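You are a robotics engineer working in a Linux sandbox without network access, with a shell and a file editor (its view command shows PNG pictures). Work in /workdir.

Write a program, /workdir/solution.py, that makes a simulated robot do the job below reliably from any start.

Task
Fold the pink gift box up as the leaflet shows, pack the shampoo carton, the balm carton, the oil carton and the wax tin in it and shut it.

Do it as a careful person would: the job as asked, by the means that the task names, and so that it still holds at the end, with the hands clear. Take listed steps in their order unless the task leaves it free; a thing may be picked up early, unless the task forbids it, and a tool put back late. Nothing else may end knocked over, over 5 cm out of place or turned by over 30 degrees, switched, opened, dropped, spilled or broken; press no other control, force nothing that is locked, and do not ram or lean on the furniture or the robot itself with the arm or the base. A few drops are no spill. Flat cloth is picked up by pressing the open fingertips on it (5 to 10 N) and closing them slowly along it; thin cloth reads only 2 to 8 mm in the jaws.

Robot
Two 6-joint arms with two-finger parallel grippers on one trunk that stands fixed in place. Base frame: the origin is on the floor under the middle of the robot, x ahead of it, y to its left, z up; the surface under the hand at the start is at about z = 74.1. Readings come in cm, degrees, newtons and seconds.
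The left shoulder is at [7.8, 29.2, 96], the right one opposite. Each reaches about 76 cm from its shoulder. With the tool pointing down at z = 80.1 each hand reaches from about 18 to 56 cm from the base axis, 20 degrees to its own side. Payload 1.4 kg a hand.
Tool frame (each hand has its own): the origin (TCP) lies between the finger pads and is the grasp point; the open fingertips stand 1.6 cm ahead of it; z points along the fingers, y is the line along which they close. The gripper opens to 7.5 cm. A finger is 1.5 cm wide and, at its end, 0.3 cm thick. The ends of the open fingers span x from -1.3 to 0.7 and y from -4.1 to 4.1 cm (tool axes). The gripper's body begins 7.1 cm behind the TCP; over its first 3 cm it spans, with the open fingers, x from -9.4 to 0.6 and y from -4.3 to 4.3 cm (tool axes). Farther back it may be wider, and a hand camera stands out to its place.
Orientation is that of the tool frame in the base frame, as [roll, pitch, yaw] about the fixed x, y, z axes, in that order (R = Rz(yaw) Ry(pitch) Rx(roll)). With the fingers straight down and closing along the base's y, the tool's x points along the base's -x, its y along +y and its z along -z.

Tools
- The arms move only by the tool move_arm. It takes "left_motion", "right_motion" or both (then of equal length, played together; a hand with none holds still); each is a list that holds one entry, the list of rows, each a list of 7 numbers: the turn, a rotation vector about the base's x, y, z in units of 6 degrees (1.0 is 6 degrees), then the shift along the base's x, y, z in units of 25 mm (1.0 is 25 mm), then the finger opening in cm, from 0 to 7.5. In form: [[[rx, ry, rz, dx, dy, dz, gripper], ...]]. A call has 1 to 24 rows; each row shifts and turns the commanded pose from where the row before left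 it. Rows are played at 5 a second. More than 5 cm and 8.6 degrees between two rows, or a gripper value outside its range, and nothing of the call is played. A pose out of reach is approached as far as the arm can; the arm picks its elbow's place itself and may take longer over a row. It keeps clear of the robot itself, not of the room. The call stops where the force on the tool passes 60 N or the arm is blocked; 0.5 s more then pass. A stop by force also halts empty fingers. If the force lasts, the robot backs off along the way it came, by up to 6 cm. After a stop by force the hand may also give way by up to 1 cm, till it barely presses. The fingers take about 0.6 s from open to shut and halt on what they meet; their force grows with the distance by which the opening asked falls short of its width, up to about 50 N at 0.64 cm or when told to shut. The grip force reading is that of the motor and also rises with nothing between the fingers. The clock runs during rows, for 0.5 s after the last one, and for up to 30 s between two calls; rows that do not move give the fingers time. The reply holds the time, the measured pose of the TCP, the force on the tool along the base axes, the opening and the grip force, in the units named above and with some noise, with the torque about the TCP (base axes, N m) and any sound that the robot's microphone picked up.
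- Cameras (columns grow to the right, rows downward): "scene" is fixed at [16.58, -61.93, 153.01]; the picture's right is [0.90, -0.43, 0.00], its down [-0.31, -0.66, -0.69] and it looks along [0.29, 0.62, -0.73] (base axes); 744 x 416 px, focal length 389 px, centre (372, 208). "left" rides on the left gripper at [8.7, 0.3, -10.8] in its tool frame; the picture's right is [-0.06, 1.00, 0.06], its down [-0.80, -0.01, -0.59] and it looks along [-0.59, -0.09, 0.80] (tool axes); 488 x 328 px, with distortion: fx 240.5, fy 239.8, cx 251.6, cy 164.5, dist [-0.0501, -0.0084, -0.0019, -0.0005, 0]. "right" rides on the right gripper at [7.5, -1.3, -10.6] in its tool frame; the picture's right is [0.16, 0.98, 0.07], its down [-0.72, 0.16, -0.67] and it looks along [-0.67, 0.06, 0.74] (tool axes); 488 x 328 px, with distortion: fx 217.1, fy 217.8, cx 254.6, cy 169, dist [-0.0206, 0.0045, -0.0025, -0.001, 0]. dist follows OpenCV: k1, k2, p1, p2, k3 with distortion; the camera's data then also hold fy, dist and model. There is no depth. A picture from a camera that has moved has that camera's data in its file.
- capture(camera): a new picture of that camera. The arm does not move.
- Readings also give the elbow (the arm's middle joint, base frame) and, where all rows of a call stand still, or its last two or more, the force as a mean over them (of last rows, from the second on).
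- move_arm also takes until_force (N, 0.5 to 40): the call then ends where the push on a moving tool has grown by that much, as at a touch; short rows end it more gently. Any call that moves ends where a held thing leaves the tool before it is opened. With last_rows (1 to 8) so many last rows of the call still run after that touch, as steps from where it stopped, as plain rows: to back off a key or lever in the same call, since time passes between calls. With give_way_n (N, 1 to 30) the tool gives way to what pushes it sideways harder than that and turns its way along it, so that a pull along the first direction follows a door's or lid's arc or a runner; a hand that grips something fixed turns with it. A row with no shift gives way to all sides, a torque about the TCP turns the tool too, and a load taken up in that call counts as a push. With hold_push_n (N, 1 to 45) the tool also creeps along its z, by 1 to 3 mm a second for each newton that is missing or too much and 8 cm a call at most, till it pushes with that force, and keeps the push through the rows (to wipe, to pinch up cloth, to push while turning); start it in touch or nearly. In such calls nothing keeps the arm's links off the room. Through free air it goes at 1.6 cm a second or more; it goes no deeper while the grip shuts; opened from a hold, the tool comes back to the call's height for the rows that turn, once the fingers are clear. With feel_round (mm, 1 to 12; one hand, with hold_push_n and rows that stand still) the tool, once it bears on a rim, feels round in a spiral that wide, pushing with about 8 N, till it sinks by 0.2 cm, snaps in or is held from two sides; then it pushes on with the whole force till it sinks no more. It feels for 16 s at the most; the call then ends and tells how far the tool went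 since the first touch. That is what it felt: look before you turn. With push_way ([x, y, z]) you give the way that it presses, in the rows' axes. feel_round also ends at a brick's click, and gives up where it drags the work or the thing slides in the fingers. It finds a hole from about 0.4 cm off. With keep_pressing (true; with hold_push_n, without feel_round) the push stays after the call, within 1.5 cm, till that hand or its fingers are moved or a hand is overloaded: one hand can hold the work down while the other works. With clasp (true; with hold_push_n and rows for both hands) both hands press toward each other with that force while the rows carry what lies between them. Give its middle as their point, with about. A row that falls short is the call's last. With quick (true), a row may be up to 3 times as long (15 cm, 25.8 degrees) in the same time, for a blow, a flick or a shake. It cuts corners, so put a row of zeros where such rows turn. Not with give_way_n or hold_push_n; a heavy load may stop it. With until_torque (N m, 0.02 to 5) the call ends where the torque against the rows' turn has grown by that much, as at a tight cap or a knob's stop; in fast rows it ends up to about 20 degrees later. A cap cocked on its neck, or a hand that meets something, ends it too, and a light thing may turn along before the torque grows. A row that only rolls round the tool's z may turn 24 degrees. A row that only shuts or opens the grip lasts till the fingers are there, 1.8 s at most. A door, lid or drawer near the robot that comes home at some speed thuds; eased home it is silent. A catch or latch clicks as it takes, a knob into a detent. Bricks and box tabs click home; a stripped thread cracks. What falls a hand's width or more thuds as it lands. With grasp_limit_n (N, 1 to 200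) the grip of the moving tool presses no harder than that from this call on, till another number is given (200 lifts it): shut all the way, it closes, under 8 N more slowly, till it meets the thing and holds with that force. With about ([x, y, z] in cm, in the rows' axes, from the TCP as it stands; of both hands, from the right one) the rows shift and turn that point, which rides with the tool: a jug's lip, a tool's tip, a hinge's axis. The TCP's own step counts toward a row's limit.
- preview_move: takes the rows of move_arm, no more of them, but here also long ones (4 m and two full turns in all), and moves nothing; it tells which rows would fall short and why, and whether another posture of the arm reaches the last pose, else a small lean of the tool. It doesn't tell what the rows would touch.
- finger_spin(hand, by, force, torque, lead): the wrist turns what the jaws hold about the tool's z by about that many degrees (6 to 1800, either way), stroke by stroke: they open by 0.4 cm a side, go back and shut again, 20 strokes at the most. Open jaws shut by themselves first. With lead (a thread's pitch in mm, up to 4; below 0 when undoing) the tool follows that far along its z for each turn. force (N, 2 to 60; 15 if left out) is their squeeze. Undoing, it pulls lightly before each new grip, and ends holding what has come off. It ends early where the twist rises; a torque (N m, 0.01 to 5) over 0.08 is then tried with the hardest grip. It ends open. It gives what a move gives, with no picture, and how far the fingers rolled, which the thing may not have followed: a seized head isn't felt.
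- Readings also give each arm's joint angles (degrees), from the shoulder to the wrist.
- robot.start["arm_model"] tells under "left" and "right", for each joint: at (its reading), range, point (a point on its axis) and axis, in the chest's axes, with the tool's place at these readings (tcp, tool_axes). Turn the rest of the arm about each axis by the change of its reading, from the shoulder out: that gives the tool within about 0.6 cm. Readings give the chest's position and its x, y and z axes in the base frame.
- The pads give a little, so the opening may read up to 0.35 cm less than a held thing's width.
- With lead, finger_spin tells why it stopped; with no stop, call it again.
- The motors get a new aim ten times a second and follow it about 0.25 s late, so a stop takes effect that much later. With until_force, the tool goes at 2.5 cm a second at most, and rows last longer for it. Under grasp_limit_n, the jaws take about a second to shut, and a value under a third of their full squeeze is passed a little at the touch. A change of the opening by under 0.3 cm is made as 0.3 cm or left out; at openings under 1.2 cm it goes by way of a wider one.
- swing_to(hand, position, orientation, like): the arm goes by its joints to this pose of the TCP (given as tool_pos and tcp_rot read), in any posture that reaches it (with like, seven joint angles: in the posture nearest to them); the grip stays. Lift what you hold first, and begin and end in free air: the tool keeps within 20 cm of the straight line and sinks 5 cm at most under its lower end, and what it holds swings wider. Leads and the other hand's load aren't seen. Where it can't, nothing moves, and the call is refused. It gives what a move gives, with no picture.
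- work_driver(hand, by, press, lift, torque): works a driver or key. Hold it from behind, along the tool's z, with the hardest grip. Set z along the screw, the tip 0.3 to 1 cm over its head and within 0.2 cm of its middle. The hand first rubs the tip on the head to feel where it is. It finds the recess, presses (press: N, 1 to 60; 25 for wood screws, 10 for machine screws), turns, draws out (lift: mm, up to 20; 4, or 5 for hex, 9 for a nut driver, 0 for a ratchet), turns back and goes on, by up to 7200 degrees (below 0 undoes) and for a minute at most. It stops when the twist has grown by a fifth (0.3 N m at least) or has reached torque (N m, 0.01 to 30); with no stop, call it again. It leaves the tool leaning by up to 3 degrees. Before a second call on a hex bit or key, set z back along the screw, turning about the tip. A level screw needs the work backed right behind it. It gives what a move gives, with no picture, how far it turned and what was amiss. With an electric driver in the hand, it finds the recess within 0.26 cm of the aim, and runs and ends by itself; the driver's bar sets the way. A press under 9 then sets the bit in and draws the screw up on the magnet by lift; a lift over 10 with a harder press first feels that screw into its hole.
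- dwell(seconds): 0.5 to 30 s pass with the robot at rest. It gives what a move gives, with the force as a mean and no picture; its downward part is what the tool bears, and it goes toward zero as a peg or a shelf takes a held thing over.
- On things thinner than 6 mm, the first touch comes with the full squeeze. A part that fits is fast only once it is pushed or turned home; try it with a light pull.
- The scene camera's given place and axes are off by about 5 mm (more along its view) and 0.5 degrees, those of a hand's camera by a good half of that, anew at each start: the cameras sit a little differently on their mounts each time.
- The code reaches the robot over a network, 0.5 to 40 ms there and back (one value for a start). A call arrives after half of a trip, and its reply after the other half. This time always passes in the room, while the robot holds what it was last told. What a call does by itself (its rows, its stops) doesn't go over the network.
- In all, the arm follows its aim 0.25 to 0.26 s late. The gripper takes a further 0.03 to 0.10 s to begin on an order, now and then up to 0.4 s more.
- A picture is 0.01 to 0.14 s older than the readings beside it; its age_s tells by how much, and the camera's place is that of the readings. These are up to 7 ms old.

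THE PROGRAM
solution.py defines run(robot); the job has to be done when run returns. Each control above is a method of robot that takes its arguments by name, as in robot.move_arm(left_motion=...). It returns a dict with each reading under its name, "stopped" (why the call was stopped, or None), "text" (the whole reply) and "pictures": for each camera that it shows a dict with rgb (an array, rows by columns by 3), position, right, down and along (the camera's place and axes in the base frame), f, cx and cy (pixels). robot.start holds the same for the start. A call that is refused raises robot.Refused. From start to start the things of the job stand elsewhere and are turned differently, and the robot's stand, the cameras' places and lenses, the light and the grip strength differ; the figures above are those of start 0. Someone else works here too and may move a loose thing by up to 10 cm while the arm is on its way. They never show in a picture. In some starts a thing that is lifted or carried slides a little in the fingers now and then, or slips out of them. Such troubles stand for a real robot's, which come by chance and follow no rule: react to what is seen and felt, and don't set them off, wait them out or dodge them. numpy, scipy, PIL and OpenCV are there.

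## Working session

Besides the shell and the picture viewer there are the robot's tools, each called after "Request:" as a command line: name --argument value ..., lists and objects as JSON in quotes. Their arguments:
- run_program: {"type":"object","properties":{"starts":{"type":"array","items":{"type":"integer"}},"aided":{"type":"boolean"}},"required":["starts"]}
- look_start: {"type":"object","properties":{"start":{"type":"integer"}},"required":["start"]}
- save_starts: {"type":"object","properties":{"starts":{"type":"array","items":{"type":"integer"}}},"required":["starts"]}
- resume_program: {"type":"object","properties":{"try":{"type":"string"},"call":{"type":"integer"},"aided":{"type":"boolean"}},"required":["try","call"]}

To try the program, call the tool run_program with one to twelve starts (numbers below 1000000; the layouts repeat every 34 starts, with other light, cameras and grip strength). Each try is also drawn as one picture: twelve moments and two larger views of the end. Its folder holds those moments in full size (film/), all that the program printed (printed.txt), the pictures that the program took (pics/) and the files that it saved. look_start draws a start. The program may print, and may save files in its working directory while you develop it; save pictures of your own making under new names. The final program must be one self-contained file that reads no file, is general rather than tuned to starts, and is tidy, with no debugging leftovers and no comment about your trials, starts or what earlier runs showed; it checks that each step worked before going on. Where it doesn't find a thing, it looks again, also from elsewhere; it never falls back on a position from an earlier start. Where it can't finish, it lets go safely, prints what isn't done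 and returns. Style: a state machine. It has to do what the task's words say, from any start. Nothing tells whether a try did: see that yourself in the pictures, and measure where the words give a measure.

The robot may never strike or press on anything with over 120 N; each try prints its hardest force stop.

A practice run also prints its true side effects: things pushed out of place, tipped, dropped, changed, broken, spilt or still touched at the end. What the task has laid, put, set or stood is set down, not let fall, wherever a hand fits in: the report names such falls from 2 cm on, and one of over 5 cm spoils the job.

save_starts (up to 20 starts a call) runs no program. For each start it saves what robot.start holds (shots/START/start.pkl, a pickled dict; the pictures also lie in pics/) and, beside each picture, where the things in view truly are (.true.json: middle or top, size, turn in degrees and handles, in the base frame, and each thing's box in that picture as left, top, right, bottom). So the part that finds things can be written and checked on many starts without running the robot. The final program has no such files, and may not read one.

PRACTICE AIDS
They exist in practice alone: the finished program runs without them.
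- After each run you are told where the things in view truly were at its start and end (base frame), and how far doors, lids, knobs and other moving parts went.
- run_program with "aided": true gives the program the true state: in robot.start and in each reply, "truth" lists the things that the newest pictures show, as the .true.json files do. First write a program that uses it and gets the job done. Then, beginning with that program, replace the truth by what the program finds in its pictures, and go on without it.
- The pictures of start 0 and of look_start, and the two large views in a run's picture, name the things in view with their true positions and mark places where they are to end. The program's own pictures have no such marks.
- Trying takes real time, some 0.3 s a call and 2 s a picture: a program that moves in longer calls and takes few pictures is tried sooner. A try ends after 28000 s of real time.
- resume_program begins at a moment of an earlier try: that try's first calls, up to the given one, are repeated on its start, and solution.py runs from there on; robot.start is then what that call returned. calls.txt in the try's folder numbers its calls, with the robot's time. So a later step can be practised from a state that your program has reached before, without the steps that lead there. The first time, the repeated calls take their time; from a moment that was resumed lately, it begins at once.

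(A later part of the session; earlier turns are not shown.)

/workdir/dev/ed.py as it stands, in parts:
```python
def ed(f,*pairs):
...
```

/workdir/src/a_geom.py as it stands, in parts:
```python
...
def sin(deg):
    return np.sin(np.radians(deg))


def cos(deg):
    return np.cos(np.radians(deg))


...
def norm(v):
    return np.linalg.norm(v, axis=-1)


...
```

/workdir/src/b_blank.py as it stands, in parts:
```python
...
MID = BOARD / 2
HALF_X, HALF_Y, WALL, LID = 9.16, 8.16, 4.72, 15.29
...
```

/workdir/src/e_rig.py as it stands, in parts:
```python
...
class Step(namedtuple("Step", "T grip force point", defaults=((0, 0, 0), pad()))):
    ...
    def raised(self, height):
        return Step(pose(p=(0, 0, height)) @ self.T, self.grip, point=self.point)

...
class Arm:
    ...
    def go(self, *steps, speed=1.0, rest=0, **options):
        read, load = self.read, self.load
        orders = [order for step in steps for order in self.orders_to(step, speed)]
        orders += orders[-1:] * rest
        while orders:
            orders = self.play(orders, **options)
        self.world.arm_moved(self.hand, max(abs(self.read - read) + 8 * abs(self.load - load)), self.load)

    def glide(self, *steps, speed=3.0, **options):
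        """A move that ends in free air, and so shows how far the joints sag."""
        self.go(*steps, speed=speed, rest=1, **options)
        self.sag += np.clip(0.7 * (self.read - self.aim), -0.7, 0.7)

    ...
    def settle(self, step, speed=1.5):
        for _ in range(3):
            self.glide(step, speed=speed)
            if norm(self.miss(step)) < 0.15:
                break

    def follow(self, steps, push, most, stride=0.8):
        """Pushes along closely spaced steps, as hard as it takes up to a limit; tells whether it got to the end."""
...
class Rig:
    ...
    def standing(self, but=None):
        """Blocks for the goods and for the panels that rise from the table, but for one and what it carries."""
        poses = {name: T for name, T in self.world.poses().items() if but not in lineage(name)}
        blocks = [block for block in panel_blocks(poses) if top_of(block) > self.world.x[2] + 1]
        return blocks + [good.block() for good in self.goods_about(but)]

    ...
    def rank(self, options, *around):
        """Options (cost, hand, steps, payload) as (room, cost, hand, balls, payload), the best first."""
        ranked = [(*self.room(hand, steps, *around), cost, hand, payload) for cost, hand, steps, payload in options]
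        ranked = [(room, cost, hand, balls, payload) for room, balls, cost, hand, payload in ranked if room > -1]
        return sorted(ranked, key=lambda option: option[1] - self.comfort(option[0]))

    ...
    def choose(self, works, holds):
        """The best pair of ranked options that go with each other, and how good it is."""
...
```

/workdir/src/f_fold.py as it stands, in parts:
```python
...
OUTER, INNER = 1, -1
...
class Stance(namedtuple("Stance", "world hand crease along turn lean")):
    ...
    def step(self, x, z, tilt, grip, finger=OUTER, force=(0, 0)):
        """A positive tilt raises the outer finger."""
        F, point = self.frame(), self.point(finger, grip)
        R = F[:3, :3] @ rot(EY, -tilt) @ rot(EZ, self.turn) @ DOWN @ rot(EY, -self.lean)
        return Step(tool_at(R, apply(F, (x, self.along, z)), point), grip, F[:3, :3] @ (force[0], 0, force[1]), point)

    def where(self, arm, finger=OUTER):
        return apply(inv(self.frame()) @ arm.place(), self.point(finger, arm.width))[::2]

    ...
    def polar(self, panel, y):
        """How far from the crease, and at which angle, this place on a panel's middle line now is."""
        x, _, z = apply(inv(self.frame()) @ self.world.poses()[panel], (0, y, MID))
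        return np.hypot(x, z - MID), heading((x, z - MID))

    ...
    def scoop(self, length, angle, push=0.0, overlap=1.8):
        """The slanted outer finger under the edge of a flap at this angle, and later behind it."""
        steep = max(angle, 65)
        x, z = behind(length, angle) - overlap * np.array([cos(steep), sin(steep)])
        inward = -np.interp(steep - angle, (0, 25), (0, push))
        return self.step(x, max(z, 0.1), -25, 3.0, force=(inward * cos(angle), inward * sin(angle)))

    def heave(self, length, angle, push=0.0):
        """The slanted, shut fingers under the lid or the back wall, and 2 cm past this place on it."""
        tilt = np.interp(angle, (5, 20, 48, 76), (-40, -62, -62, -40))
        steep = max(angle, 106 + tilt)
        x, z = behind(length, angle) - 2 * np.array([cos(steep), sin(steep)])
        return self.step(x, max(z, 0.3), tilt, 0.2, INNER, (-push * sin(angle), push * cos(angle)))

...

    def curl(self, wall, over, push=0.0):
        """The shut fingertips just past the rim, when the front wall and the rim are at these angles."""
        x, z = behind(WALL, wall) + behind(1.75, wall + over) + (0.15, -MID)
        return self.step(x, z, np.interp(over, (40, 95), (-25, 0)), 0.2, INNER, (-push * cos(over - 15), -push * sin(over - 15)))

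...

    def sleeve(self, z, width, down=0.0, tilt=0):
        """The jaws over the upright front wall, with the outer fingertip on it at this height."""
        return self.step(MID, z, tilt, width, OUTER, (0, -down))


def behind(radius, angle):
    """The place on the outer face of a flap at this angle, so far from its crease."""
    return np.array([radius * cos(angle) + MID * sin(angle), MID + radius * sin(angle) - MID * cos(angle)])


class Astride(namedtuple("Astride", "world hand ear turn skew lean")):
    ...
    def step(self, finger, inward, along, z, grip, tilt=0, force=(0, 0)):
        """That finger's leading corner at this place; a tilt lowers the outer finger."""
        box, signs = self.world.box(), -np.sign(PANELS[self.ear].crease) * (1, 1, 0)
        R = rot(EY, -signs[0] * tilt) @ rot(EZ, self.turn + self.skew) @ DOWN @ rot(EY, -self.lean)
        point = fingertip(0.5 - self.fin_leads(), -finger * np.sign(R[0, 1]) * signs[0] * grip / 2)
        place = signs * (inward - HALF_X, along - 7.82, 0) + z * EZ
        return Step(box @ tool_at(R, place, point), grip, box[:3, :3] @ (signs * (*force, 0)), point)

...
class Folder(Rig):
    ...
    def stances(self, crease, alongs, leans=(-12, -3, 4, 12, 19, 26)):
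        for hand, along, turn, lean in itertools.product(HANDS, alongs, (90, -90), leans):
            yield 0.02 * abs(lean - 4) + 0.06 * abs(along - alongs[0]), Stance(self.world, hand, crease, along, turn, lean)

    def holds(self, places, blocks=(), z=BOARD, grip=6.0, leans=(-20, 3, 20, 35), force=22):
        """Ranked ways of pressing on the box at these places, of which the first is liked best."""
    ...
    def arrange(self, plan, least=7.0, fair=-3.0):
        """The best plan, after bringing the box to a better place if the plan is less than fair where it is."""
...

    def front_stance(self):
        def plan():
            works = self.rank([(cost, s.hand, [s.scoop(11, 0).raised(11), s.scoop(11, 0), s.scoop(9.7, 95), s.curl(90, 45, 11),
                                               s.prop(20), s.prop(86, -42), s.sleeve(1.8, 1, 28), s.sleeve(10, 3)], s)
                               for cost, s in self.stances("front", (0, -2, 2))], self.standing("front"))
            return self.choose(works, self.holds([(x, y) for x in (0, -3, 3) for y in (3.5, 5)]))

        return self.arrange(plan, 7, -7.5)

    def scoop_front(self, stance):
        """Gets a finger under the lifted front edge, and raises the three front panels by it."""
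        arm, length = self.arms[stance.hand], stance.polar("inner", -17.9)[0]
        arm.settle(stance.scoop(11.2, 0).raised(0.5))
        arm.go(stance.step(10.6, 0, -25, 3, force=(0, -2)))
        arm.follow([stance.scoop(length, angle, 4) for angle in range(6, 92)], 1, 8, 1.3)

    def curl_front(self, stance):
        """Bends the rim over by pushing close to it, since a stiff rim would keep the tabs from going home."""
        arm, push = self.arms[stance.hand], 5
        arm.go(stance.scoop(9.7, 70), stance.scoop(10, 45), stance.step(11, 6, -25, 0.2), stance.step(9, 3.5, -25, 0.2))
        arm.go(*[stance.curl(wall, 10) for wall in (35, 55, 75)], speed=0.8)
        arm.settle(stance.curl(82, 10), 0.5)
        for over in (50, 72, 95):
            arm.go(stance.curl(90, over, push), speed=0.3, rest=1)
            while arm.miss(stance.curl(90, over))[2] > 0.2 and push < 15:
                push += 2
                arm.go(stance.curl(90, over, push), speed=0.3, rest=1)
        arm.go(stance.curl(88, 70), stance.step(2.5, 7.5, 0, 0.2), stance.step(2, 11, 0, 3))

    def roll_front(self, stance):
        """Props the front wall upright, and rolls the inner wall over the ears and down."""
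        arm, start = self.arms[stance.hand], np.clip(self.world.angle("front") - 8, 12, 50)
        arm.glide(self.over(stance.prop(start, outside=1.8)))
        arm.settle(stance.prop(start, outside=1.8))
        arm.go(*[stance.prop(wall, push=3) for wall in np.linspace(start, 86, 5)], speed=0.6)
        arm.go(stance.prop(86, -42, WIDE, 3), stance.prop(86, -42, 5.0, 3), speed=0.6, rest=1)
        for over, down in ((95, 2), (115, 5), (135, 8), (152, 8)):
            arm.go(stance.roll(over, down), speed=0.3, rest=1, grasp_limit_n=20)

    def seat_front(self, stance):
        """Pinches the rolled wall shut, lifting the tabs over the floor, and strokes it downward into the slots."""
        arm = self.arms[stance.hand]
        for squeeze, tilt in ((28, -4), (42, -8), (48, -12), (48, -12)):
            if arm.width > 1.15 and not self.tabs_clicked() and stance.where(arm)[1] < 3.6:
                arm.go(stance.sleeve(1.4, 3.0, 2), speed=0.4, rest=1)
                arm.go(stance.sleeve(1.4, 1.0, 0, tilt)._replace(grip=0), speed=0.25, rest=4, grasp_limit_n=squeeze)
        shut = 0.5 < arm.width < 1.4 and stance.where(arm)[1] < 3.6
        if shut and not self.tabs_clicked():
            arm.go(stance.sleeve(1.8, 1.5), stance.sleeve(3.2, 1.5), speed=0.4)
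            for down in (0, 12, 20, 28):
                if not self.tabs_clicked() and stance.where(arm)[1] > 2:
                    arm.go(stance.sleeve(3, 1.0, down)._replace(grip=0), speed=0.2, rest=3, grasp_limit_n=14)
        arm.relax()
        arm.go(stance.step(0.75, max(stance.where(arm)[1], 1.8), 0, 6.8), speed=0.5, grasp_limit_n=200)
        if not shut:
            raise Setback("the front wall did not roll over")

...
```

```bash
cd /workdir && cat src/e_rig.py && cat mk.py && cat dev/xl.py
```

```text
# ---------------------------------------------------------------- moving

class Setback(Exception):
    """A step went wrong and may be tried again."""


class Step(namedtuple("Step", "T grip force point", defaults=((0, 0, 0), pad()))):
    """A true tool pose and an opening, with the force that this point of the tool is to exert there."""

    def raised(self, height):
        return Step(pose(p=(0, 0, height)) @ self.T, self.grip, point=self.point)

    def load(self, hand, q):
        """By how much the soft joints must be commanded beyond q to give that force."""
        if not np.any(self.force):
            return np.zeros(6)
        axes, points = joint_axes(hand, q)
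        return (np.cross(apply(self.T, self.point) - points, self.force) * axes).sum(1) / 100 / STIFFNESS


class Arm:
    def __init__(self, robot, hand, world):
        self.robot, self.hand, self.world = robot, hand, world
        self.sag, self.way = np.zeros(6), np.zeros(6)
        self.take(robot.start)
        self.grip = float(np.clip(self.width, 0, WIDE))
        self.halt()
        self.mate, self.clicks = None, 0
        self.carried = None   # the good in the jaws, in the tool's frame

    @staticmethod
    def pose_read(reply, hand):
        return pose(Rotation.from_euler("xyz", reply[hand + "_tcp_rot"], degrees=True).as_matrix(),
                    reply[hand + "_tool_pos"])

    def take(self, reply):
        self.read = ik(self.hand, self.pose_read(reply, self.hand))
        self.width = reply[self.hand + "_grip_width"]
        self.squeeze = reply[self.hand + "_gripper_force"]
        self.force = np.array(reply[self.hand + "_ft_force"], float)

    def bend(self):
        lag = self.read - self.command
        return GEAR_GIVE * lag + 0.1 * np.tanh(lag / 0.2)

    def error(self):
        return self.world.joint_error(self.hand, self.read)

    def joints(self):
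        return self.read + self.bend() + self.error()

    def place(self):
        return fk(self.hand, self.joints())

    def balls(self):
        return ball_places(self.hand, self.joints(), self.width)

    def here(self):
        return Step(self.place(), self.grip)

    def carry(self, good):
        """Notes how the good sits in the jaws, which centre it between them."""
        good = good.moved(inv(self.place()))
        self.carried = good.moved(pose(p=-good.place()[1] * EY))

    def orders_to(self, step, speed):
        """Commanded joints and openings that lead straight to the step, at most speed cm apart."""
        start, load, grip = fk(self.hand, self.aim + self.error()), self.load, self.grip
        turn = rotvec(step.T[:3, :3] @ start[:3, :3].T)
        shift = apply(step.T, step.point) - apply(start, step.point)
        goal = ik(self.hand, step.T)
        more = step.load(self.hand, goal) - load
        n = int(max(norm(shift) / speed, (norm(turn) + norm(more)) / min(3 + 2 * speed, 7),
                    abs(step.grip - grip) / (2 * speed), abs(goal - self.error() - self.aim)[2] / (2.5 + 3 * speed))) + 1
        orders = []
        for t in np.arange(1, n + 1) / n:
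            R = cv2.Rodrigues(np.radians(t * turn))[0] @ start[:3, :3]
            q = ik(self.hand, tool_at(R, apply(start, step.point) + t * shift, step.point))
            aim = q - self.world.joint_error(self.hand, q)
            self.way = np.clip(self.way + (aim - self.aim) / 0.15, -1, 1)
            self.aim, self.load, self.grip = aim, load + t * more, grip + t * (step.grip - grip)
            command = aim + (1 + GEAR_GIVE) * self.load - self.sag + STICTION * self.way
            orders.append((np.clip(command, JOINT_LOW - 1, JOINT_HIGH + 1), float(np.clip(self.grip, 0, WIDE))))
        return orders

    def play(self, orders, **options):
        """Plays as many orders as one call takes, and returns those that are left."""
        rows = []
        while orders:
            (before, after), grip = fk(self.hand, [self.command, orders[0][0]]), orders[0][1]
            turn, shift = rotvec(after[:3, :3] @ before[:3, :3].T), after[:3, 3] - before[:3, 3]
            n = int(max(norm(turn) / 8.4, norm(shift) / 4.8)) + 1
            if len(rows) + n > 24:
                break
            rows += [[*(turn / 6 / n).tolist(), *(shift / 2.5 / n).tolist(), grip]] * n
            self.command, orders = orders[0][0], orders[1:]
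        reply = self.robot.move_arm(**{self.hand + "_motion": [rows]}, **options)
        self.take(reply)
        self.clicks += reply["text"].count("click")
        if reply["stopped"]:
            self.halt()
            self.mate.take(reply)
            if norm(self.mate.force) < 9:
                self.mate.halt()
            raise Setback(f"the {self.hand} arm was stopped")
        if any(float(short) > 1 for short in re.findall(r"short by ([\d.]+) cm", reply["text"])):
            self.aim, self.load = self.read, np.zeros(6)
            raise Setback(f"the {self.hand} arm fell short")
        return orders

    def halt(self):
        """After a stop, an arm is commanded to about where it is."""
        self.command, self.aim, self.load = self.read, self.read, np.zeros(6)

    def realign(self):
        """In free air, an arm that is far off its aim shows where its command truly is."""
        if abs(self.read - self.command).max() > 1.3:
            self.sag = np.clip(self.sag, -0.4, 0.4)
            self.command, self.aim = self.read - self.sag + STICTION * self.way, self.read

    def go(self, *steps, speed=1.0, rest=0, **options):
        read, load = self.read, self.load
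        orders = [order for step in steps for order in self.orders_to(step, speed)]
        orders += orders[-1:] * rest
        while orders:
            orders = self.play(orders, **options)
        self.world.arm_moved(self.hand, max(abs(self.read - read) + 8 * abs(self.load - load)), self.load)

    def glide(self, *steps, speed=3.0, **options):
        """A move that ends in free air, and so shows how far the joints sag."""
        self.go(*steps, speed=speed, rest=1, **options)
        self.sag += np.clip(0.7 * (self.read - self.aim), -0.7, 0.7)

    def relax(self):
        """Stops pushing, where the hand is."""
        self.go(self.here(), speed=0.6)

    def miss(self, step):
        return apply(self.place(), step.point) - apply(step.T, step.point)

    def settle(self, step, speed=1.5):
        for _ in range(3):
            self.glide(step, speed=speed)
            if norm(self.miss(step)) < 0.15:
                break

    def follow(self, steps, push, most, stride=0.8):
        """Pushes along closely spaced steps, as hard as it takes up to a limit; tells whether it got to the end."""
        places = np.array([apply(step.T, step.point) for step in steps])
        ways = np.gradient(places, axis=0)
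        along = np.append(0, np.cumsum(norm(np.diff(places, axis=0))))
        done, stalls = 0.0, 0
        while done < along[-1] - 0.5 * stride and stalls < 3:
            i = min(np.searchsorted(along, done + stride), len(steps) - 1)
            self.go(steps[i]._replace(force=steps[i].force + push * unit(ways[i])), speed=0.5)
            got = along[np.argmin([norm(self.miss(step)) for step in steps])]
            push = np.clip(push + 2.5 * (along[i] - got), 0, most)
            stalls, done = stalls + (push == most and got < done + 0.1), got
        return stalls < 3


class Rig:
    """Both arms and the cameras, and the room they have."""

    def __init__(self, robot):
        self.robot = robot
        self.world = World({hand: inv(Arm.pose_read(robot.start, hand)) @ View(hand, robot.start["pictures"][hand]).T
                            for hand in HANDS})
        self.arms = {hand: Arm(robot, hand, self.world) for hand in HANDS}
        for hand in HANDS:
            self.arms[hand].mate = self.arms[OTHER[hand]]
        self.gains = dict.fromkeys(CAMERAS, 1)
        self.doubts = {}   # the ranges of the creases that are being worked on
        for camera in CAMERAS:
            view = self.view_of(camera, robot.start)
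            self.gains[camera] = view.grey_gains(self.world.eye(view), self.world.x[2])

    def picture(self, camera):
        return self.view_of(camera, self.robot.capture(camera=camera))

    def view_of(self, camera, reply):
        view = View(camera, reply["pictures"][camera], self.gains[camera])
        if camera in HANDS:
            arm = self.arms[camera]
            view.read = arm.read = ik(camera, view.T @ inv(self.world.mounts[camera]))
            view.bend = arm.bend()
        eye = self.world.eye(view)
        for hand, arm in self.arms.items():
            view.hide_balls(eye, arm.balls(), RADII + (0.1 if hand == camera else 0.7))
            if camera == "scene":
                base, _, elbow = frames(hand, arm.joints())[:3, :3, 3]
                view.hide_balls(eye, np.vstack([np.linspace(base, elbow, 7), base - 6 * EZ]), [5] * 8)
        return view

    def goods_about(self, but=None):
        world = self.world
        goods = [*world.goods.values(), *(good.moved(world.box()) for good in world.packed.values())]
        return [good for good in goods if good.name != but]

    def inspect(self, cameras=CAMERAS, earlier=()):
        """A look that finds out anew how the creases stand that are being worked on."""
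        return self.look(cameras, self.doubts, earlier)

    def look(self, cameras=CAMERAS, doubts=None, earlier=()):
        """Updates the box from new pictures; doubts gives the range of each crease whose angle is not known."""
        views = [self.picture(camera) for camera in cameras]
        carried = [arm.carried.moved(arm.place()) for arm in self.arms.values() if arm.carried]
        masks = [view.free.copy() for view in views]
        for view, good in itertools.product(views, self.goods_about() + carried):
            if good.name not in self.world.packed or self.world.angle("lid") < 45:
                view.hide(view.project(self.world.eye(view), good._replace(size=good.size + (1, 1, 0)).corners()))
        self.world.update([*earlier, *views], doubts or {})
        for view, mask in zip(views, masks):
            view.free = mask
        return views

    def standing(self, but=None):
        """Blocks for the goods and for the panels that rise from the table, but for one and what it carries."""
        poses = {name: T for name, T in self.world.poses().items() if but not in lineage(name)}
        blocks = [block for block in panel_blocks(poses) if top_of(block) > self.world.x[2] + 1]
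        return blocks + [good.block() for good in self.goods_about(but)]

    def inland(self, points):
        """How far behind the table's near edge these points lie."""
        return apply(inv(self.world.table), points)[..., 0]

    def off_leaflet(self, points):
        """How far these points are from the space behind the blank where the leaflet stands."""
        inland, aside, height = np.moveaxis(apply(inv(self.world.table), points) - self.world.x[2] * EZ, -1, 0)
        return np.maximum(self.world.depth + 0.25 * height - inland, abs(aside) - 26)

    def room(self, hand, steps, blocks=(), blades=False, beyond=0):
        """The least room (cm) that these steps leave to the joints' ends and to all around; and the arm's balls."""
        q = np.array([ik(hand, step.T) for step in steps])
        room = joint_margin(q - self.arms[hand].error()).min() / 3
        if room < -3:
            return room, None
        loads = np.array([step.load(hand, posture) for step, posture in zip(steps, q)])
        grips, pressing = np.array([step.grip for step in steps]), abs(loads).max(1) > 3
        balls = ball_places(hand, q, grips)
        swept = np.concatenate([balls, ball_places(hand, (q + loads)[pressing], grips[pressing])])
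        height = balls[..., 2] - self.world.x[2]
        gaps = [room, joint_margin(q + loads - self.arms[hand].error()) / 3, (25 - abs(loads)) / 2,
                (q[:, 2] - JOINT_LOW[2] - 12 * pressing) / 3,
                (swept[..., 0] - RADII - np.interp(swept[..., 2], (90, 100), (16, 14)))[:, BALLS[:, 0] == 6],
                (height - RADII)[:, ~BLADE], self.off_leaflet(balls) + beyond - RADII]
        gaps += [self.inland(apply(step.T, step.point)) - 1 for step in steps if step.force[2] < -10]
        gaps += [(block_distance(balls, *block) - RADII)[:, blades | ~BLADE] + 1 for block in blocks]
        return min(np.min(gap) for gap in gaps), swept

    @staticmethod
    def apart(balls, others):
        """The room between two arms, over any number of postures of each."""
        a, b = balls.reshape(-1, 3), others.reshape(-1, 3)
        return (cdist(a, b) - np.resize(RADII, len(a))[:, None] - np.resize(RADII, len(b))).min() - 3

    def rank(self, options, *around):
        """Options (cost, hand, steps, payload) as (room, cost, hand, balls, payload), the best first."""
        ranked = [(*self.room(hand, steps, *around), cost, hand, payload) for cost, hand, steps, payload in options]
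        ranked = [(room, cost, hand, balls, payload) for room, balls, cost, hand, payload in ranked if room > -1]
        return sorted(ranked, key=lambda option: option[1] - self.comfort(option[0]))

    @staticmethod
    def comfort(room):
        return -6 * np.exp(-room)

    def best(self, ranked):
        """The best of the ranked options, and how good it is."""
        return (self.comfort(ranked[0][0]) - ranked[0][1], ranked[0][4]) if ranked else (-np.inf, None)

    def choose(self, works, holds):
        """The best pair of ranked options that go with each other, and how good it is."""
        best = (-np.inf, None, None)
        for room, cost, hand, balls, work in works:
            for room2, cost2, hand2, balls2, hold in holds:
                score = self.comfort(room) + self.comfort(room2) - cost - cost2
                if score <= best[0]:
                    break
                if hand2 != hand:
                    score += self.comfort(self.apart(balls, balls2) / 2)
                    best = max(best, (score, work, hold), key=lambda pair: pair[0])
        return best

    def over(self, step):
        """The step, lifted clear of all that stands on the table."""
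        step = step.raised(max(self.world.x[2] + WALL + 2.8 - apply(step.T, pad())[2], 0))
        balls = BALLS[BALLS[:, 0] == 6]
        places = apply(step.T, balls[:, 1:4] + np.outer(balls[:, 5], EY) * step.grip / 2)
        places = np.vstack([places] + [arm.carried.moved(step.T).corners() for arm in self.arms.values() if arm.carried])
        lifts, radii = np.arange(0, 20.0), np.pad(balls[:, 4], (0, len(places) - len(balls)))
        close = [(block_distance(places + lifts[:, None, None] * EZ, *block) - radii).min(1) < 2 for block in self.standing()]
        return step.raised(max(lifts[np.any(close, 0)], default=-1) + 1 if close else 0)

    def parked(self, hand):
        return Step(pose(DOWN, (32, 36 * SIDE[hand], self.world.x[2] + 19)), self.arms[hand].grip)

    def route(self, hand, start, goal):
        """Steps from one pose to another by the joints, never sinking below the lower end, and over all in between."""
        a, b = ik(hand, start.T), ik(hand, goal.T)
        shares = np.linspace(0, 1, int(abs(b - a).max() / 12) + 2)
        steps = [Step(fk(hand, a + t * (b - a)), start.grip + t * (goal.grip - start.grip)) for t in shares]
        heights = np.array([apply(step.T, pad())[2] for step in steps])
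        between = [step.raised(max(min(heights[[0, -1]]) - z, 0)) for step, z in zip(steps[1:-1], heights[1:-1])]
        return [steps[0], *map(self.over, between), steps[-1]]

    def travel(self, **goals):
        """Brings the hands to these steps in free air, one at a time, by the shortest way with room."""
        blocks, best = self.standing(), (-np.inf, [])
        for parks in ((), ("left",), ("right",), HANDS, HANDS[::-1]):
            for order in itertools.permutations(goals):
                now, legs, room = {hand: arm.here() for hand, arm in self.arms.items()}, [], np.inf
                for hand, goal in [(hand, self.parked(hand)) for hand in parks] + [(hand, goals[hand]) for hand in order]:
                    steps, still = self.route(hand, now[hand], goal), now[OTHER[hand]]
                    free, balls = self.room(hand, steps[1:], blocks, True)
                    if balls is not None:
                        free = min(free, self.apart(balls, ball_places(OTHER[hand], ik(OTHER[hand], still.T), still.grip)) / 2)
                    room, now[hand] = min(room, free), goal
                    legs.append((hand, steps[1:]))
                score = self.comfort(room) - 0.1 * sum(len(steps) for _, steps in legs)
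                if set(parks) <= set(goals) and score > best[0]:
                    best = (score, legs)
        for hand, steps in best[1]:
            if len(steps) > 1 or not np.allclose(steps[0].T, self.arms[hand].place(), atol=0.05, rtol=0.02):
                self.arms[hand].glide(*steps, speed=4.0)

    def park(self):
        self.travel(**{hand: self.parked(hand) for hand in HANDS})

    def overlook(self):
        """Looks at the box from over its two ends."""
        x, y, z = self.world.x[:3]
        self.travel(**{hand: self.over(Step(pose(DOWN, (min(x, 38), y + 4 + 17 * SIDE[hand], z + 17)), 0.5)) for hand in HANDS})
        self.inspect()

    def alone(self, hand, step):
        """Brings one hand over the step, with the other out of the way."""
        self.travel(**{OTHER[hand]: self.parked(OTHER[hand]), hand: self.over(step)})

    def lift(self, *hands):
        """Takes the hands straight up, leaning them back where the arm could not follow else."""
        for hand in hands:
            here = self.arms[hand].here()
            axis = joint_axes(hand, self.arms[hand].read)[0][1]
            ups = [self.over(here._replace(T=tool_at(rot(axis, -lean) @ here.T[:3, :3], apply(here.T, pad()))))
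                   for lean in (0, 10, 20, 35, -15)]
            self.arms[hand].glide(max(ups, key=lambda up: min(joint_margin(ik(hand, up.T)), 2)), speed=2.0)
#!/usr/bin/env python3
import sys,glob,zlib,base64,py_compile,pickle
s="".join(open(f).read() for f in sorted(glob.glob('/workdir/src/[a-z]_*.py')))
if len(sys.argv)>1:
    s+=open('/workdir/dev/hook.py').read()+open('/workdir/dev/xl.py').read();ck=None
    if len(sys.argv)>2:
        d=glob.glob('/workdir/runs/%s*'%sys.argv[2]);d=min(d,key=len)
        ck=pickle.load(open(d+'/looks.pkl','rb'))[int(sys.argv[3])]['ck'] if sys.argv[3].isdigit() else open(d+'/ck_%s.pkl'%sys.argv[3],'rb').read()
        print(d.split('/')[-1],'call',pickle.loads(ck)['calls']);ck=base64.b64encode(zlib.compress(ck))
    s+="CK = %r\nSTART = %r\n"%(ck,sys.argv[4] if len(sys.argv)>4 else "SURVEY")+open('/workdir/dev/%s.py'%sys.argv[1]).read()
open('/workdir/solution.py','w').write(s);py_compile.compile('/workdir/solution.py',doraise=True)
import os
if os.environ.get('U'): s=s.replace('Dev.until = None\n','Dev.until = %r\n'%os.environ['U']);open('/workdir/solution.py','w').write(s)
exec(compile(s,'solution.py','exec'),{'__name__':'x'})
_attempt = attempt
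class Halt(Exception): pass
Dev.until = None; Dev.fails = 0; Dev.maxfails = 99; Dev.ck = True
def attempt(job, step):
    t = time.process_time(); P("==", step.__name__)
    try: step(job); ok = True
    except (Setback, job.robot.Refused) as e: P("SETBACK", str(e)[:200], traceback.extract_tb(e.__traceback__)[-1].name, [f.name for f in traceback.extract_tb(e.__traceback__)[1:4]]); ok = False
    if ok and Dev.ck and step.__name__ != "recover": checkpoint(job, step.__name__)
    P("   cpu %.0f" % (time.process_time() - t))
    Dev.fails += not ok
    if Dev.fails > Dev.maxfails or (ok and step.__name__ == Dev.until): raise Halt
    return ok
def trace(cls, *names):
    for n in names:
        def f(self, *a, _f=getattr(cls, n), _n=n, **k):
            P(" ", _n, *[short(x) if isinstance(x, (Stance, Astride, Hold)) else x.name if isinstance(x, Good) else x.hand if isinstance(x, Arm) else np.round(x, 1) if isinstance(x, (float, np.ndarray)) else x for x in a]); return _f(self, *a, **k)
        setattr(cls, n, f)
trace(Folder, "drag", "crack", "ratchet", "poke_ear", "turn_ear", "scoop_front", "roll_front", "seat_front", "curl_front", "press_tabs", "raise_lid", "press", "bear_down")
trace(Packer, "pick", "stow", "draw_near", "set_down"); trace(Job, "tuck_flap")
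```

```bash
cd /workdir && ls runs | tail -12 && ls runs/074* runs/074*/pics | head -50 && cat o.sh f.sh && ./o.sh 074_start2 | tail -60
```

```text
068_start14
069_start14
070_start14
071_start14
072_start0
072_start11
072_start2
072_start3
072_start7
072_start9
073_start2
074_start2
runs/074_start2:
calls.txt
film
film.png
full.txt
looks.pkl
out.txt
pics
printed.txt
solution.py

runs/074_start2/pics:
459_scene.json
459_scene.png
463_right.json
463_right.png
472_right.json
472_right.png
474_right.json
474_right.png
475_scene.json
475_scene.png
479_left.json
479_left.png
480_right.json
480_right.png
481_scene.json
481_scene.png
484_right.json
484_right.png
486_right.json
486_right.png
487_scene.json
487_scene.png
517_right.json
517_right.png
519_right.json
519_right.png
520_scene.json
520_scene.png
#!/bin/bash
sed 's/  */ /g; s/\[ /[/g' $(ls -d /workdir/runs/${1}* | tail -1)/out.txt
#!/bin/bash
sed 's/  */ /g; s/\[ /[/g; s/ \]/]/g' $(ls -d /workdir/runs/${1}* | awk '{print length, $0}' | sort -n | head -1 | cut -d' ' -f2)/full.txt | sed -n "/look#$2 /,/look#$3 /p" | cut -c1-140
== fold_front
 crack right rim -1.5 90 12 5.1 30
 r [-1.6 -11.7 0.6] m [-0.1 0.7 0.3] F [1 5 -30] g5.7/17 rim=12 inner=28
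 r [-1.5 -11.5 0.6] m [-0. 0.8 0.3] F [-1 3 -29] g6.3/0 rim=0 inner=8
 look#1 c430 rs 0.84 [0.9 -0.2 -0.1 -0.8] front:2/0 rim:2/0 inner:2/8
 look#2 c436 lrs 0.89 [0.9 -0.2 -0.1 -0.7] inner:2/8
 press left [-3.0, 5.0, 0.3] 300 35 6.0 26
 >> left hand out of reach, approached as far as the arm can: row 6 (row 6: the arm would meet the robot's body; short by 0.5 cm and 1.0 degrees)
 look#3 c442 rs 0.87 [0.9 -0.3 -0.1 -0.9] front:3/0 rim:0/0 inner:1/8
 scoop_front right front 2 90 4
 r [1.8 -17.4 1.6] m [-0.2 -0.7 0.2] F [5 5 0] g3.0/2 front=2 rim=5 inner=16
 r [1.8 -17. 2.8] m [-0.2 -0.7 0.2] F [0 5 0] g3.0/2 front=7 rim=8 inner=19
 r [1.8 -16.3 3.9] m [-0.2 -0.7 0.2] F [0 4 0] g3.0/2 front=10 rim=11 inner=23
 r [1.9 -15.5 5. ] m [-0.1 -0.6 0.3] F [-1 5 -2] g3.0/2 front=14 rim=15 inner=28
 r [1.9 -14.8 5.8] m [-0.1 -0.7 0.3] F [0 5 -2] g3.0/2 front=21
 r [1.8 -13.7 6.8] m [-0.2 -0.5 0.5] F [2 3 0] g3.0/2 front=31
 r [1.9 -12.5 7.9] m [-0.1 -0.3 0.9] F [-1 2 -2] g3.0/1 front=42 rim=13
 r [1.9 -11. 8.8] m [-0.1 -0.1 1.2] F [-5 4 -1] g3.0/1 front=55 rim=11 inner=25
 r [1.9 -9.4 9.1] m [-0.1 -0.1 1.1] F [4 1 -1] g3.0/1 front=65
 r [1.9 -8.1 9.4] m [-0.1 0. 1.3] F [0 2 -2] g3.0/0 front=74
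 curl_front right front 2 90 4
 r [2.2 -17.3 4.1] m [0.2 -0.2 0.6] F [-1 1 0] g0.1/0 front=34 rim=1 inner=13
 r [2.2 -10.9 6.4] m [0.2 -0.9 0. ] F [-4 2 1] g0.1/0 front=64 rim=3 inner=15
 r [2.1 -10.4 6.6] m [0.1 -1.2 0. ] F [-1 3 0] g0.1/0 front=68
 r [2.2 -9.8 6.8] m [0.2 -0.6 0.2] F [-1 2 0] g0.1/0 front=73
 r [2.2 -9.5 6.9] m [0.2 -0.3 0.3] F [1 2 -2] g0.1/0 front=75
 r [2.2 -6.8 6.8] m [0.2 0.4 0.7] F [1 6 -5] g0.1/0 fe-=100 front=92 rim=15 inner=26 fe+=112
 r [2.3 -6.5 6.6] m [0.3 0.7 0.5] F [0 7 -3] g0.1/0 fe-=102 rim=24 fe+=115
 r [2.2 -6.2 6.3] m [0.2 1. 0.2] F [-1 6 -4] g0.1/0 rim=36
 r [2.3 -5.8 5.8] m [0.3 1.1 0.2] F [1 6 -8] g0.2/2 rim=56
 r [2.3 -5.8 5.7] m [0.3 1.1 0.2] F [0 6 -10] g0.2/2 rim=58
 r [2.3 -5.7 5.6] m [0.3 1. 0.7] F [0 3 -13] g0.2/2 s-=85 rim=63 fe+=110
 r [1.7 -9.3 10.8] m [-0.3 0.9 -0.2] F [1 0 0] g3.0/0 s-=83 fe-=92 front=52 rim=34 inner=13 fe+=92
 look#4 c474 rs 0.87 [0.9 -0.3 -0.1 -0.8] front:51/52 rim:19/34 inner:34/13
 roll_front right front 2 90 4
 r [1.7 -8.6 3.5] m [-0.3 -0. -0.6] F [-1 2 0] g7.5/0 front=82
 r [1.7 -8.5 4.5] m [-0.3 0.1 0.5] F [-1 2 -2] g5.3/25 inner=17
 r [1.8 -7.5 4.7] m [-0.2 0.8 1.4] F [2 3 -7] g5.3/19 fe-=94 front=91 rim=39 inner=19
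 r [1.9 -7.2 4.9] m [-0.1 1.1 2. ] F [3 3 -12] g5.2/16 rim=45 inner=22
 r [1.9 -6.9 4.9] m [-0.1 1.4 2.4] F [3 2 -13] g5.2/19 rim=49 inner=25
 r [1.9 -6.5 4.9] m [-0.1 1.8 2.7] F [3 1 -17] g5.2/17 fe-=96 rim=53
 seat_front right front 2 90 4
 r [1.8 -5.6 4.6] m [-0. -0.3 -0.4] F [2 1 0] g5.2/17 fe-=94 front=89 rim=55
 r [2.1 -9.8 4.7] m [0.1 -0.9 0.4] F [0 1 0] g6.8/0 fe-=92 front=67 rim=34 inner=36
SETBACK the front wall did not roll over seat_front ['fold_front', 'f', 'seat_front']
 cpu 15
END call 486 t=644 s-=83 fe-=92 be-=90 front=67 rim=34 inner=36 be+=96 s+=87 fe+=92 box=39.4,-0.1,17,t0
```

```bash
cd /workdir && cat src/a_geom.py | sed -n 1,90p && sed -n 286,297p src/f_fold.py && cat dev/ed.py dev/x1.py dev/x2.py && grep -n "def \|^class " dev/hook.py
```

```text
"""Fold the pink gift box as its leaflet shows, pack the four goods in it and shut it.

Lengths are in cm, angles in degrees, forces in newtons.
"""
import enum
import itertools
import re
from collections import namedtuple
from contextlib import contextmanager
from functools import partial

import cv2
import numpy as np
from scipy.optimize import least_squares
from scipy.spatial.distance import cdist
from scipy.spatial.transform import Rotation

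# ---------------------------------------------------------------- geometry

EX, EY, EZ = np.eye(3)
RAD = np.pi / 180
DOWN = np.diag([-1.0, 1.0, -1.0])


def sin(deg):
    return np.sin(np.radians(deg))


def cos(deg):
    return np.cos(np.radians(deg))


def heading(v):
    return np.degrees(np.arctan2(v[1], v[0]))


def wrap(deg, period=360):
    return (deg + period / 2) % period - period / 2


def norm(v):
    return np.linalg.norm(v, axis=-1)


def unit(v):
    return np.asarray(v, float) / norm(v)


def rot(axis, deg):
    """Turn about a unit axis; an array of angles gives an array of matrices."""
    x, y, z = axis
    K = np.array([[0, -z, y], [z, 0, -x], [-y, x, 0]], float)
    deg = np.asarray(deg, float)[..., None, None]
    return np.eye(3) + sin(deg) * K + (1 - cos(deg)) * (K @ K)


def rotvec(R):
    return np.degrees(Rotation.from_matrix(R).as_rotvec())


def pose(R=np.eye(3), p=(0, 0, 0)):
    T = np.zeros(R.shape[:-2] + (4, 4))
    T[..., :3, :3], T[..., :3, 3], T[..., 3, 3] = R, p, 1
    return T


def nudge(six):
    return pose(cv2.Rodrigues(np.radians(six[3:]))[0], six[:3])


def inv(T):
    return pose(T[:3, :3].T, -T[:3, :3].T @ T[:3, 3])


def apply(T, points):
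    return np.asarray(points, float) @ T[:3, :3].T + T[:3, 3]


def corners_of(block):
    return apply(block[0], list(itertools.product(*zip(*block[1:]))))


def top_of(block):
    return corners_of(block)[:, 2].max()


def block_distance(points, T, low, high):
    p = apply(inv(T), points)
    out = np.maximum(low - p, p - high)
    return norm(np.maximum(out, 0)) + np.minimum(out.max(-1), 0)
        stance = self.best(self.rank(options, self.standing()))[1]
        if stance is None:
            if norm(place - here) < 6:
                raise Setback("no hand can draw the box")
            return self.drag((here + place) / 2)
        arm = self.arms[stance.hand]
        self.alone(stance.hand, stance.astride(7, 3.5))
        self.look_again([stance.hand, "scene"])
        arm.settle(stance.astride(5.8, 3.5))
        arm.go(stance.astride(2.8, 3.5), stance.astride(2.8, 0), speed=0.6, rest=2, grasp_limit_n=35)
        grasp, path = inv(arm.place()) @ world.box(), []
        for between in np.linspace(world.x[World.PLACE], place, 5):
def ed(f,*pairs):
    f='/workdir/'+f; s=open(f).read()
    for a,b in zip(pairs[::2],pairs[1::2]):
        if isinstance(a,tuple):
            i=s.index(a[0]); j=s.index(a[1],i+1) if a[1] else len(s); s=s[:i]+b+s[j:]
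        else:
            assert s.count(a)==1,(a,s.count(a)); s=s.replace(a,b)
    open(f,'w').write(s)
def main(robot):
    Dev.cheat = False; Dev.verbose = 0; Dev.maxfails = 7; Dev.until = None
    work(restore(Job, robot) if CK else Job(robot), State[START])
def main(robot):
    Dev.cheat = False; Dev.verbose = 1; Dev.maxfails = 0; Dev.until = None
    work(restore(Job, robot) if CK else Job(robot), State[START])
8:class Dev:
10:def P(*a, files=("out.txt", "full.txt")):
13:def V(*a): P(*a, files=("full.txt",))
14:def dnote(r):
21:def differs(n, a):
25:def tstr(full=False):
31:class Spy:
32:    def __init__(s, r): s._r = r; s.start = r.start; s.Refused = r.Refused; dnote(r.start)
33:    def __getattr__(s, n):
34:        def f(**kw):
43:def go(self, *steps, **kw):
51:def slim(v):
54:def vi(self, camera, picture, gains=1):
57:def look(self, cameras=(*HANDS, "scene"), doubts=None, earlier=()):
71:def snap(rig):
75:def checkpoint(rig, tag):
77:def restore(cls, robot):
89:def short(s): return None if s is None else " ".join(str(np.round(x, 1).tolist() if isinstance(x, (float, tuple)) else x) for x in s[1:])
90:def run(robot):
```

```bash
cd /workdir && cp -r src dev/old/src_074 && cat > /tmp/e.py <<'EOF'
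exec(open('dev/ed.py').read())
ed('src/a_geom.py', 'def heading(v):', '''def ray(deg):
    return np.array([cos(deg), sin(deg)])


def heading(v):''')
ed('src/f_fold.py',
'overlap * np.array([cos(steep), sin(steep)])', 'overlap * ray(steep)',
'2 * np.array([cos(steep), sin(steep)])', '2 * ray(steep)',
('    def curl(self', '    def sleeve('), '''    def clamp(self, wall, tilt, grip, radius=WALL - 0.15, down=0.0):
        """The jaws over the inner wall and the rim, with their tips on the front wall when that is at this angle."""
        return self.step(*(radius * ray(wall) + (0, MID)), tilt, grip, 0, (0, -down))

    def roll(self, wall, over, push=0.0, down=0.0):
        """The outer finger behind the front wall and the inner one on the inner wall, when those are at these angles."""
        outer = behind(WALL, wall) - np.interp(over, (70, 150), (0.9, 2.6)) * ray(max(wall, 48))
        across = outer - WALL * ray(wall) - 0.66 * ray(wall + 62) - behind(3.3, wall + over)
        tilt = np.clip(heading(across), -42, 0)
        outer += max(-across @ ray(48), 0) * ray(48)
        return self.step(outer[0], max(outer[1], 0.2), tilt, max(across @ ray(tilt), 1), OUTER, (-push, -down))

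''',
('    def front_stance(', '    def seat_front('), '''    def front_stance(self):
        def plan():
            works = self.rank([(cost, s.hand, [s.scoop(11, 0).raised(11), s.scoop(11, 0), s.scoop(9.7, 95), s.clamp(20, -35, 0, down=15),
                                               s.clamp(0, 14, 0, down=18), s.roll(10, 55), s.roll(88, 65), s.sleeve(1.8, 1, 28),
                                               s.sleeve(10, 3)], s)
                               for cost, s in self.stances("front", (0, -2, 2))], self.standing("front"))
            return self.choose(works, self.holds([(x, y) for x in (0, -3, 3) for y in (3.5, 5)]))

        return self.arrange(plan, 7, -7.5)

    def scoop_front(self, stance):
        """Gets a finger under the lifted front edge, and raises the three front panels by it."""
        arm, length = self.arms[stance.hand], stance.polar("inner", -17.9)[0]
        arm.settle(stance.scoop(11.2, 0).raised(0.5))
        arm.go(stance.step(10.6, 0, -25, 3, force=(0, -2)))
        arm.follow([stance.scoop(length, angle, 4) for angle in range(6, 99)], 1, 8, 1.3)

    def curl_front(self, stance):
        """Clamps the inner wall and the rim and turns them together, since a stiff rim would keep the tabs from going home."""
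        arm, radius = self.arms[stance.hand], WALL
        arm.go(stance.scoop(9.7, 70), stance.clamp(52, -35, 3.5, 7.5), stance.clamp(45, -35, 3, radius), speed=0.8)
        for grip in (2.5, 1.5):
            radius += WALL - 0.15 - norm(stance.where(arm, 0) - (0, MID))
            arm.go(stance.clamp(45, -35, grip, radius), speed=0.4, rest=1)
        arm.go(stance.clamp(45, -35, 0, radius), speed=0.3, rest=3, grasp_limit_n=35)
        arm.follow([stance.clamp(wall, -35, 0) for wall in range(45, 2, -1)], 4, 18)
        arm.go(*[stance.clamp(0, tilt, 0, down=18) for tilt in (-20, 0, 14)], speed=0.5, rest=1)
        arm.go(stance.clamp(20, 10, 0), stance.clamp(50, 10, 0), speed=0.6)
        arm.go(stance.clamp(42, 5, 3.5), stance.step(3.2, 10.5, 0, 3.5, 0), grasp_limit_n=200)

    def roll_front(self, stance):
        """Props the front wall upright, and rolls the inner wall over the ears and down."""
        arm, world = self.arms[stance.hand], self.world
        start, over = np.clip(world.angle("front") - 22, 10, 40), min(world.angle("rim") + world.angle("inner"), 100)
        arm.glide(self.over(stance.roll(start, over - 15)))
        arm.settle(stance.roll(start, over - 15))
        arm.go(*[stance.roll(wall, over, 2.5) for wall in np.linspace(start, 86, 5)], speed=0.6)
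        for angle, down in ((75, 2), (95, 3), (115, 5), (135, 8), (152, 8)):
            arm.go(stance.roll(88, max(angle, over), 4, down), speed=0.3, rest=1, grasp_limit_n=20)

''')
EOF
python3 /tmp/e.py && U=fold_front ./mk.py x2 072_start2 fold_ears FRONT
```

```text
072_start2 call 414
```

Request:
resume_program --try "072_start2" --call 414 --aided true

```text
start 2: the program ran to its end; ended at 641 s after 68 calls; force stops 0; side effects: care box is still touched; care box inner is still touched; picture: runs/075_start2/film.png
truly, at the start (base frame, cm): pink gift box middle [42.8, 0.7, 74.9], turned 31.0 degrees; shampoo carton middle [45.7, -30.6, 75.9], turned -92.0 degrees; pink gift box inside top [42.7, 0.9, 75.1], turned 31.0 degrees; balm carton middle [48.9, 32.6, 76.0], turned 150.0 degrees; oil carton middle [31.9, -34.5, 75.8], turned 99.0 degrees; wax tin middle [33.0, 38.3, 75.9], turned 8.0 degrees; pink gift box left side middle [32.9, -5.2, 74.9], turned to 0.0 degrees (shut 90.0, open 0.0); pink gift box left front ear middle [38.5, -14.4, 74.9], turned to -0.0 degrees (shut 90.0, open 0.0); pink gift box left back ear middle [27.6, 3.8, 74.9], turned to 0.0 degrees (shut 90.0, open 0.0); pink gift box left lid wing middle [23.1, 13.2, 74.9], turned to 0.0 degrees (shut 90.0, open 0.0); pink gift box front wall middle [48.2, -8.3, 74.9], turned to -0.0 degrees (shut 90.0, open 0.0); pink gift box wall top middle [49.6, -10.6, 74.9], turned to -0.0 degrees (shut 90.0, open 0.0); pink gift box inner wall middle [50.9, -12.9, 74.9], turned to 0.0 degrees (shut 90.0, open 0.0); pink gift box lid middle [32.3, 18.4, 74.9], turned to 0.0 degrees (shut 90.0, open 0.0); pink gift box back wall middle [37.4, 9.8, 74.9], turned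 to -0.0 degrees (shut 90.0, open 0.0); pink gift box lid flap middle [27.4, 26.5, 74.9], turned to 0.0 degrees (shut 90.0, open 0.0)
truly, at the end (base frame, cm): pink gift box middle [39.4, -0.1, 74.9], turned 17.0 degrees; shampoo carton middle [45.7, -30.6, 75.9], turned -92.0 degrees; pink gift box inside top [39.4, 0.1, 75.1], turned 17.0 degrees; balm carton middle [48.9, 32.6, 76.0], turned 150.0 degrees; oil carton middle [31.9, -34.5, 75.8], turned 99.0 degrees; pink gift box inner wall middle [42.0, -8.7, 81.4], turned to 13.4 degrees (shut 90.0, open 0.0); pink gift box left back ear middle [30.7, 5.5, 77.6], turned to 90.4 degrees (shut 90.0, open 0.0); pink gift box wall top middle [42.5, -10.1, 79.2], turned to 54.5 degrees (shut 90.0, open 0.0); pink gift box back wall middle [36.4, 10.0, 74.9], turned to 0.0 degrees (shut 90.0, open 0.0); pink gift box right front ear middle [47.7, -5.6, 77.4], turned to 92.3 degrees (shut 90.0, open 0.0); pink gift box front wall middle [42.1, -9.1, 76.9], turned to 57.9 degrees (shut 90.0, open 0.0); pink gift box left side middle [30.4, -2.8, 77.3], turned to 83.4 degrees (shut 90.0, open 0.0); pink gift box left front ear middle [35.4, -9.3, 77.6], turned to 92.3 degrees (shut 90.0, open 0.0); pink gift box right back ear middle [43.6, 9.1, 77.4], turned to 95.7 degrees (shut 90.0, open 0.0); pink gift box right side middle [48.3, 2.6, 77.3], turned to 87.7 degrees (shut 90.0, open 0.0); pink gift box lid middle [33.5, 19.6, 74.9], turned to -0.0 degrees (shut 90.0, open 0.0)
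truly, parts that move: pink gift box left side turns from 90 (shut) to 0 (open) degrees: 0 at the start, 0 to 91.2 on the way, 83.4 at the end; pink gift box left front ear turns from 90 (shut) to 0 (open) degrees: -0 at the start, -0 to 115 on the way, 92.3 at the end; pink gift box left back ear turns from 90 (shut) to 0 (open) degrees: 0 at the start, 0 to 90.7 on the way, 90.4 at the end; pink gift box left lid wing turns from 90 (shut) to 0 (open) degrees: 0 at the start, 0 to 0.1 on the way, 0.1 at the end; pink gift box front wall turns from 90 (shut) to 0 (open) degrees: -0 at the start, -0.1 to 83.6 on the way, 57.9 at the end; pink gift box wall top turns from 90 (shut) to 0 (open) degrees: -0 at the start, -0 to 87.3 on the way, 54.5 at the end; pink gift box inner wall turns from 90 (shut) to 0 (open) degrees: 0 at the start, 0 to 27.4 on the way, 13.4 at the end; pink gift box lid turns from 90 (shut) to 0 (open) degrees: 0 at the start, 0 to 0 on the way, -0 at the end
```

```bash
cd /workdir && ./o.sh 075 | tail -n +17
```

```text
 r [1.8 -11.1 8.4] m [-0.2 -0.2 0.8] F [-2 3 -2] g3.0/1 front=51 inner=25
 r [1.8 -9.3 8.8] m [-0.2 0.1 0.8] F [1 2 -2] g3.0/0 front=62
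 r [1.8 -7.6 9.1] m [-0.2 0.3 1. ] F [-1 1 -2] g3.0/0 front=74
 curl_front right front 2 90 4
 r [2.1 -11.6 3.6] m [0.1 -0.1 0.1] F [3 0 0] g3.1/0 front=34 rim=7 inner=12
 r [2.1 -11.4 3.4] m [0.1 -0. 0.1] F [-1 0 0] g1.5/0 front=37
 r [2.1 -11.5 3.3] m [0.1 -0.2 0. ] F [1 1 0] g0.3/31 front=42 inner=7
 r [2.1 -12.1 2.6] m [0.1 -0.2 -0.1] F [4 -3 -3] g0.3/31 front=31 rim=18
 r [2.1 -12.3 2.3] m [0.1 0.1 0.5] F [2 -1 -4] g0.3/32 front=26 rim=21 inner=9
 r [2.1 -12.6 1.6] m [0.1 -0.1 0.2] F [2 -2 -4] g0.3/32 front=18 rim=29
 r [2.1 -12.7 1.1] m [0.1 -0.1 0.4] F [0 0 -5] g0.3/32 front=11 rim=36 inner=11
 r [2.1 -12.9 0.3] m [0.1 -0.2 -0.1] F [1 1 -9] g0.3/33 front=1 rim=45
 r [2.1 -12.6 0.6] m [0.1 0.1 0.4] F [-1 2 -20] g0.3/30 rim=82 inner=23
 r [2. -11.5 3.3] m [-0. -0.4 -0.4] F [0 1 0] g0.3/27 front=41 rim=52 inner=9
 r [2. -11.2 10.5] m [-0. 0.2 -0. ] F [-1 -2 0] g3.5/0 front=20 rim=43 inner=12
 look#4 c472 rs 0.87 [0.9 -0.3 -0. -0.9] front:25/20 rim:28/43 inner:23/12
 roll_front right front 2 90 4
 r [2.1 -8.9 5.7] m [0.1 0.2 1.2] F [-1 3 -4] g4.6/0 front=54 rim=74 inner=17
 r [2.1 -7.2 5.5] m [0.1 1.2 1.6] F [0 4 -6] g4.6/0 s-=85 fe-=103 front=68 rim=85 inner=19
 r [2.1 -6.8 5.4] m [0.1 1.6 2. ] F [1 2 -7] g4.2/0 s-=87 fe-=107 front=73
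 r [2.1 -6.2 5.2] m [0.1 2.2 2.2] F [1 2 -11] g3.9/0 s-=91 fe-=113 front=79 rim=87 s+=90 fe+=97
 r [2.1 -6. 5.2] m [0.1 2.4 2.6] F [2 2 -17] g3.2/0 front=81
 r [2.1 -5.8 5.2] m [0.1 2.6 2.9] F [4 2 -16] g2.4/0 fe-=115 front=84
 seat_front right front 2 90 4
 r [2.1 -5. 5.9] m [0. -0.3 0.5] F [-4 0 -1] g2.4/0 s-=84 fe-=94 front=82 rim=71 inner=17 s+=88 fe+=92
 r [2.1 -9.5 5.8] m [0.1 -0.6 0.2] F [3 1 0] g6.8/0 fe-=92 front=58 rim=54 inner=13
SETBACK the front wall did not roll over seat_front ['fold_front', 'f', 'seat_front']
 cpu 14
END call 482 t=641 s-=83 fe-=92 be-=90 front=58 rim=54 inner=13 be+=96 s+=88 fe+=92 box=39.4,-0.1,17,t0
```

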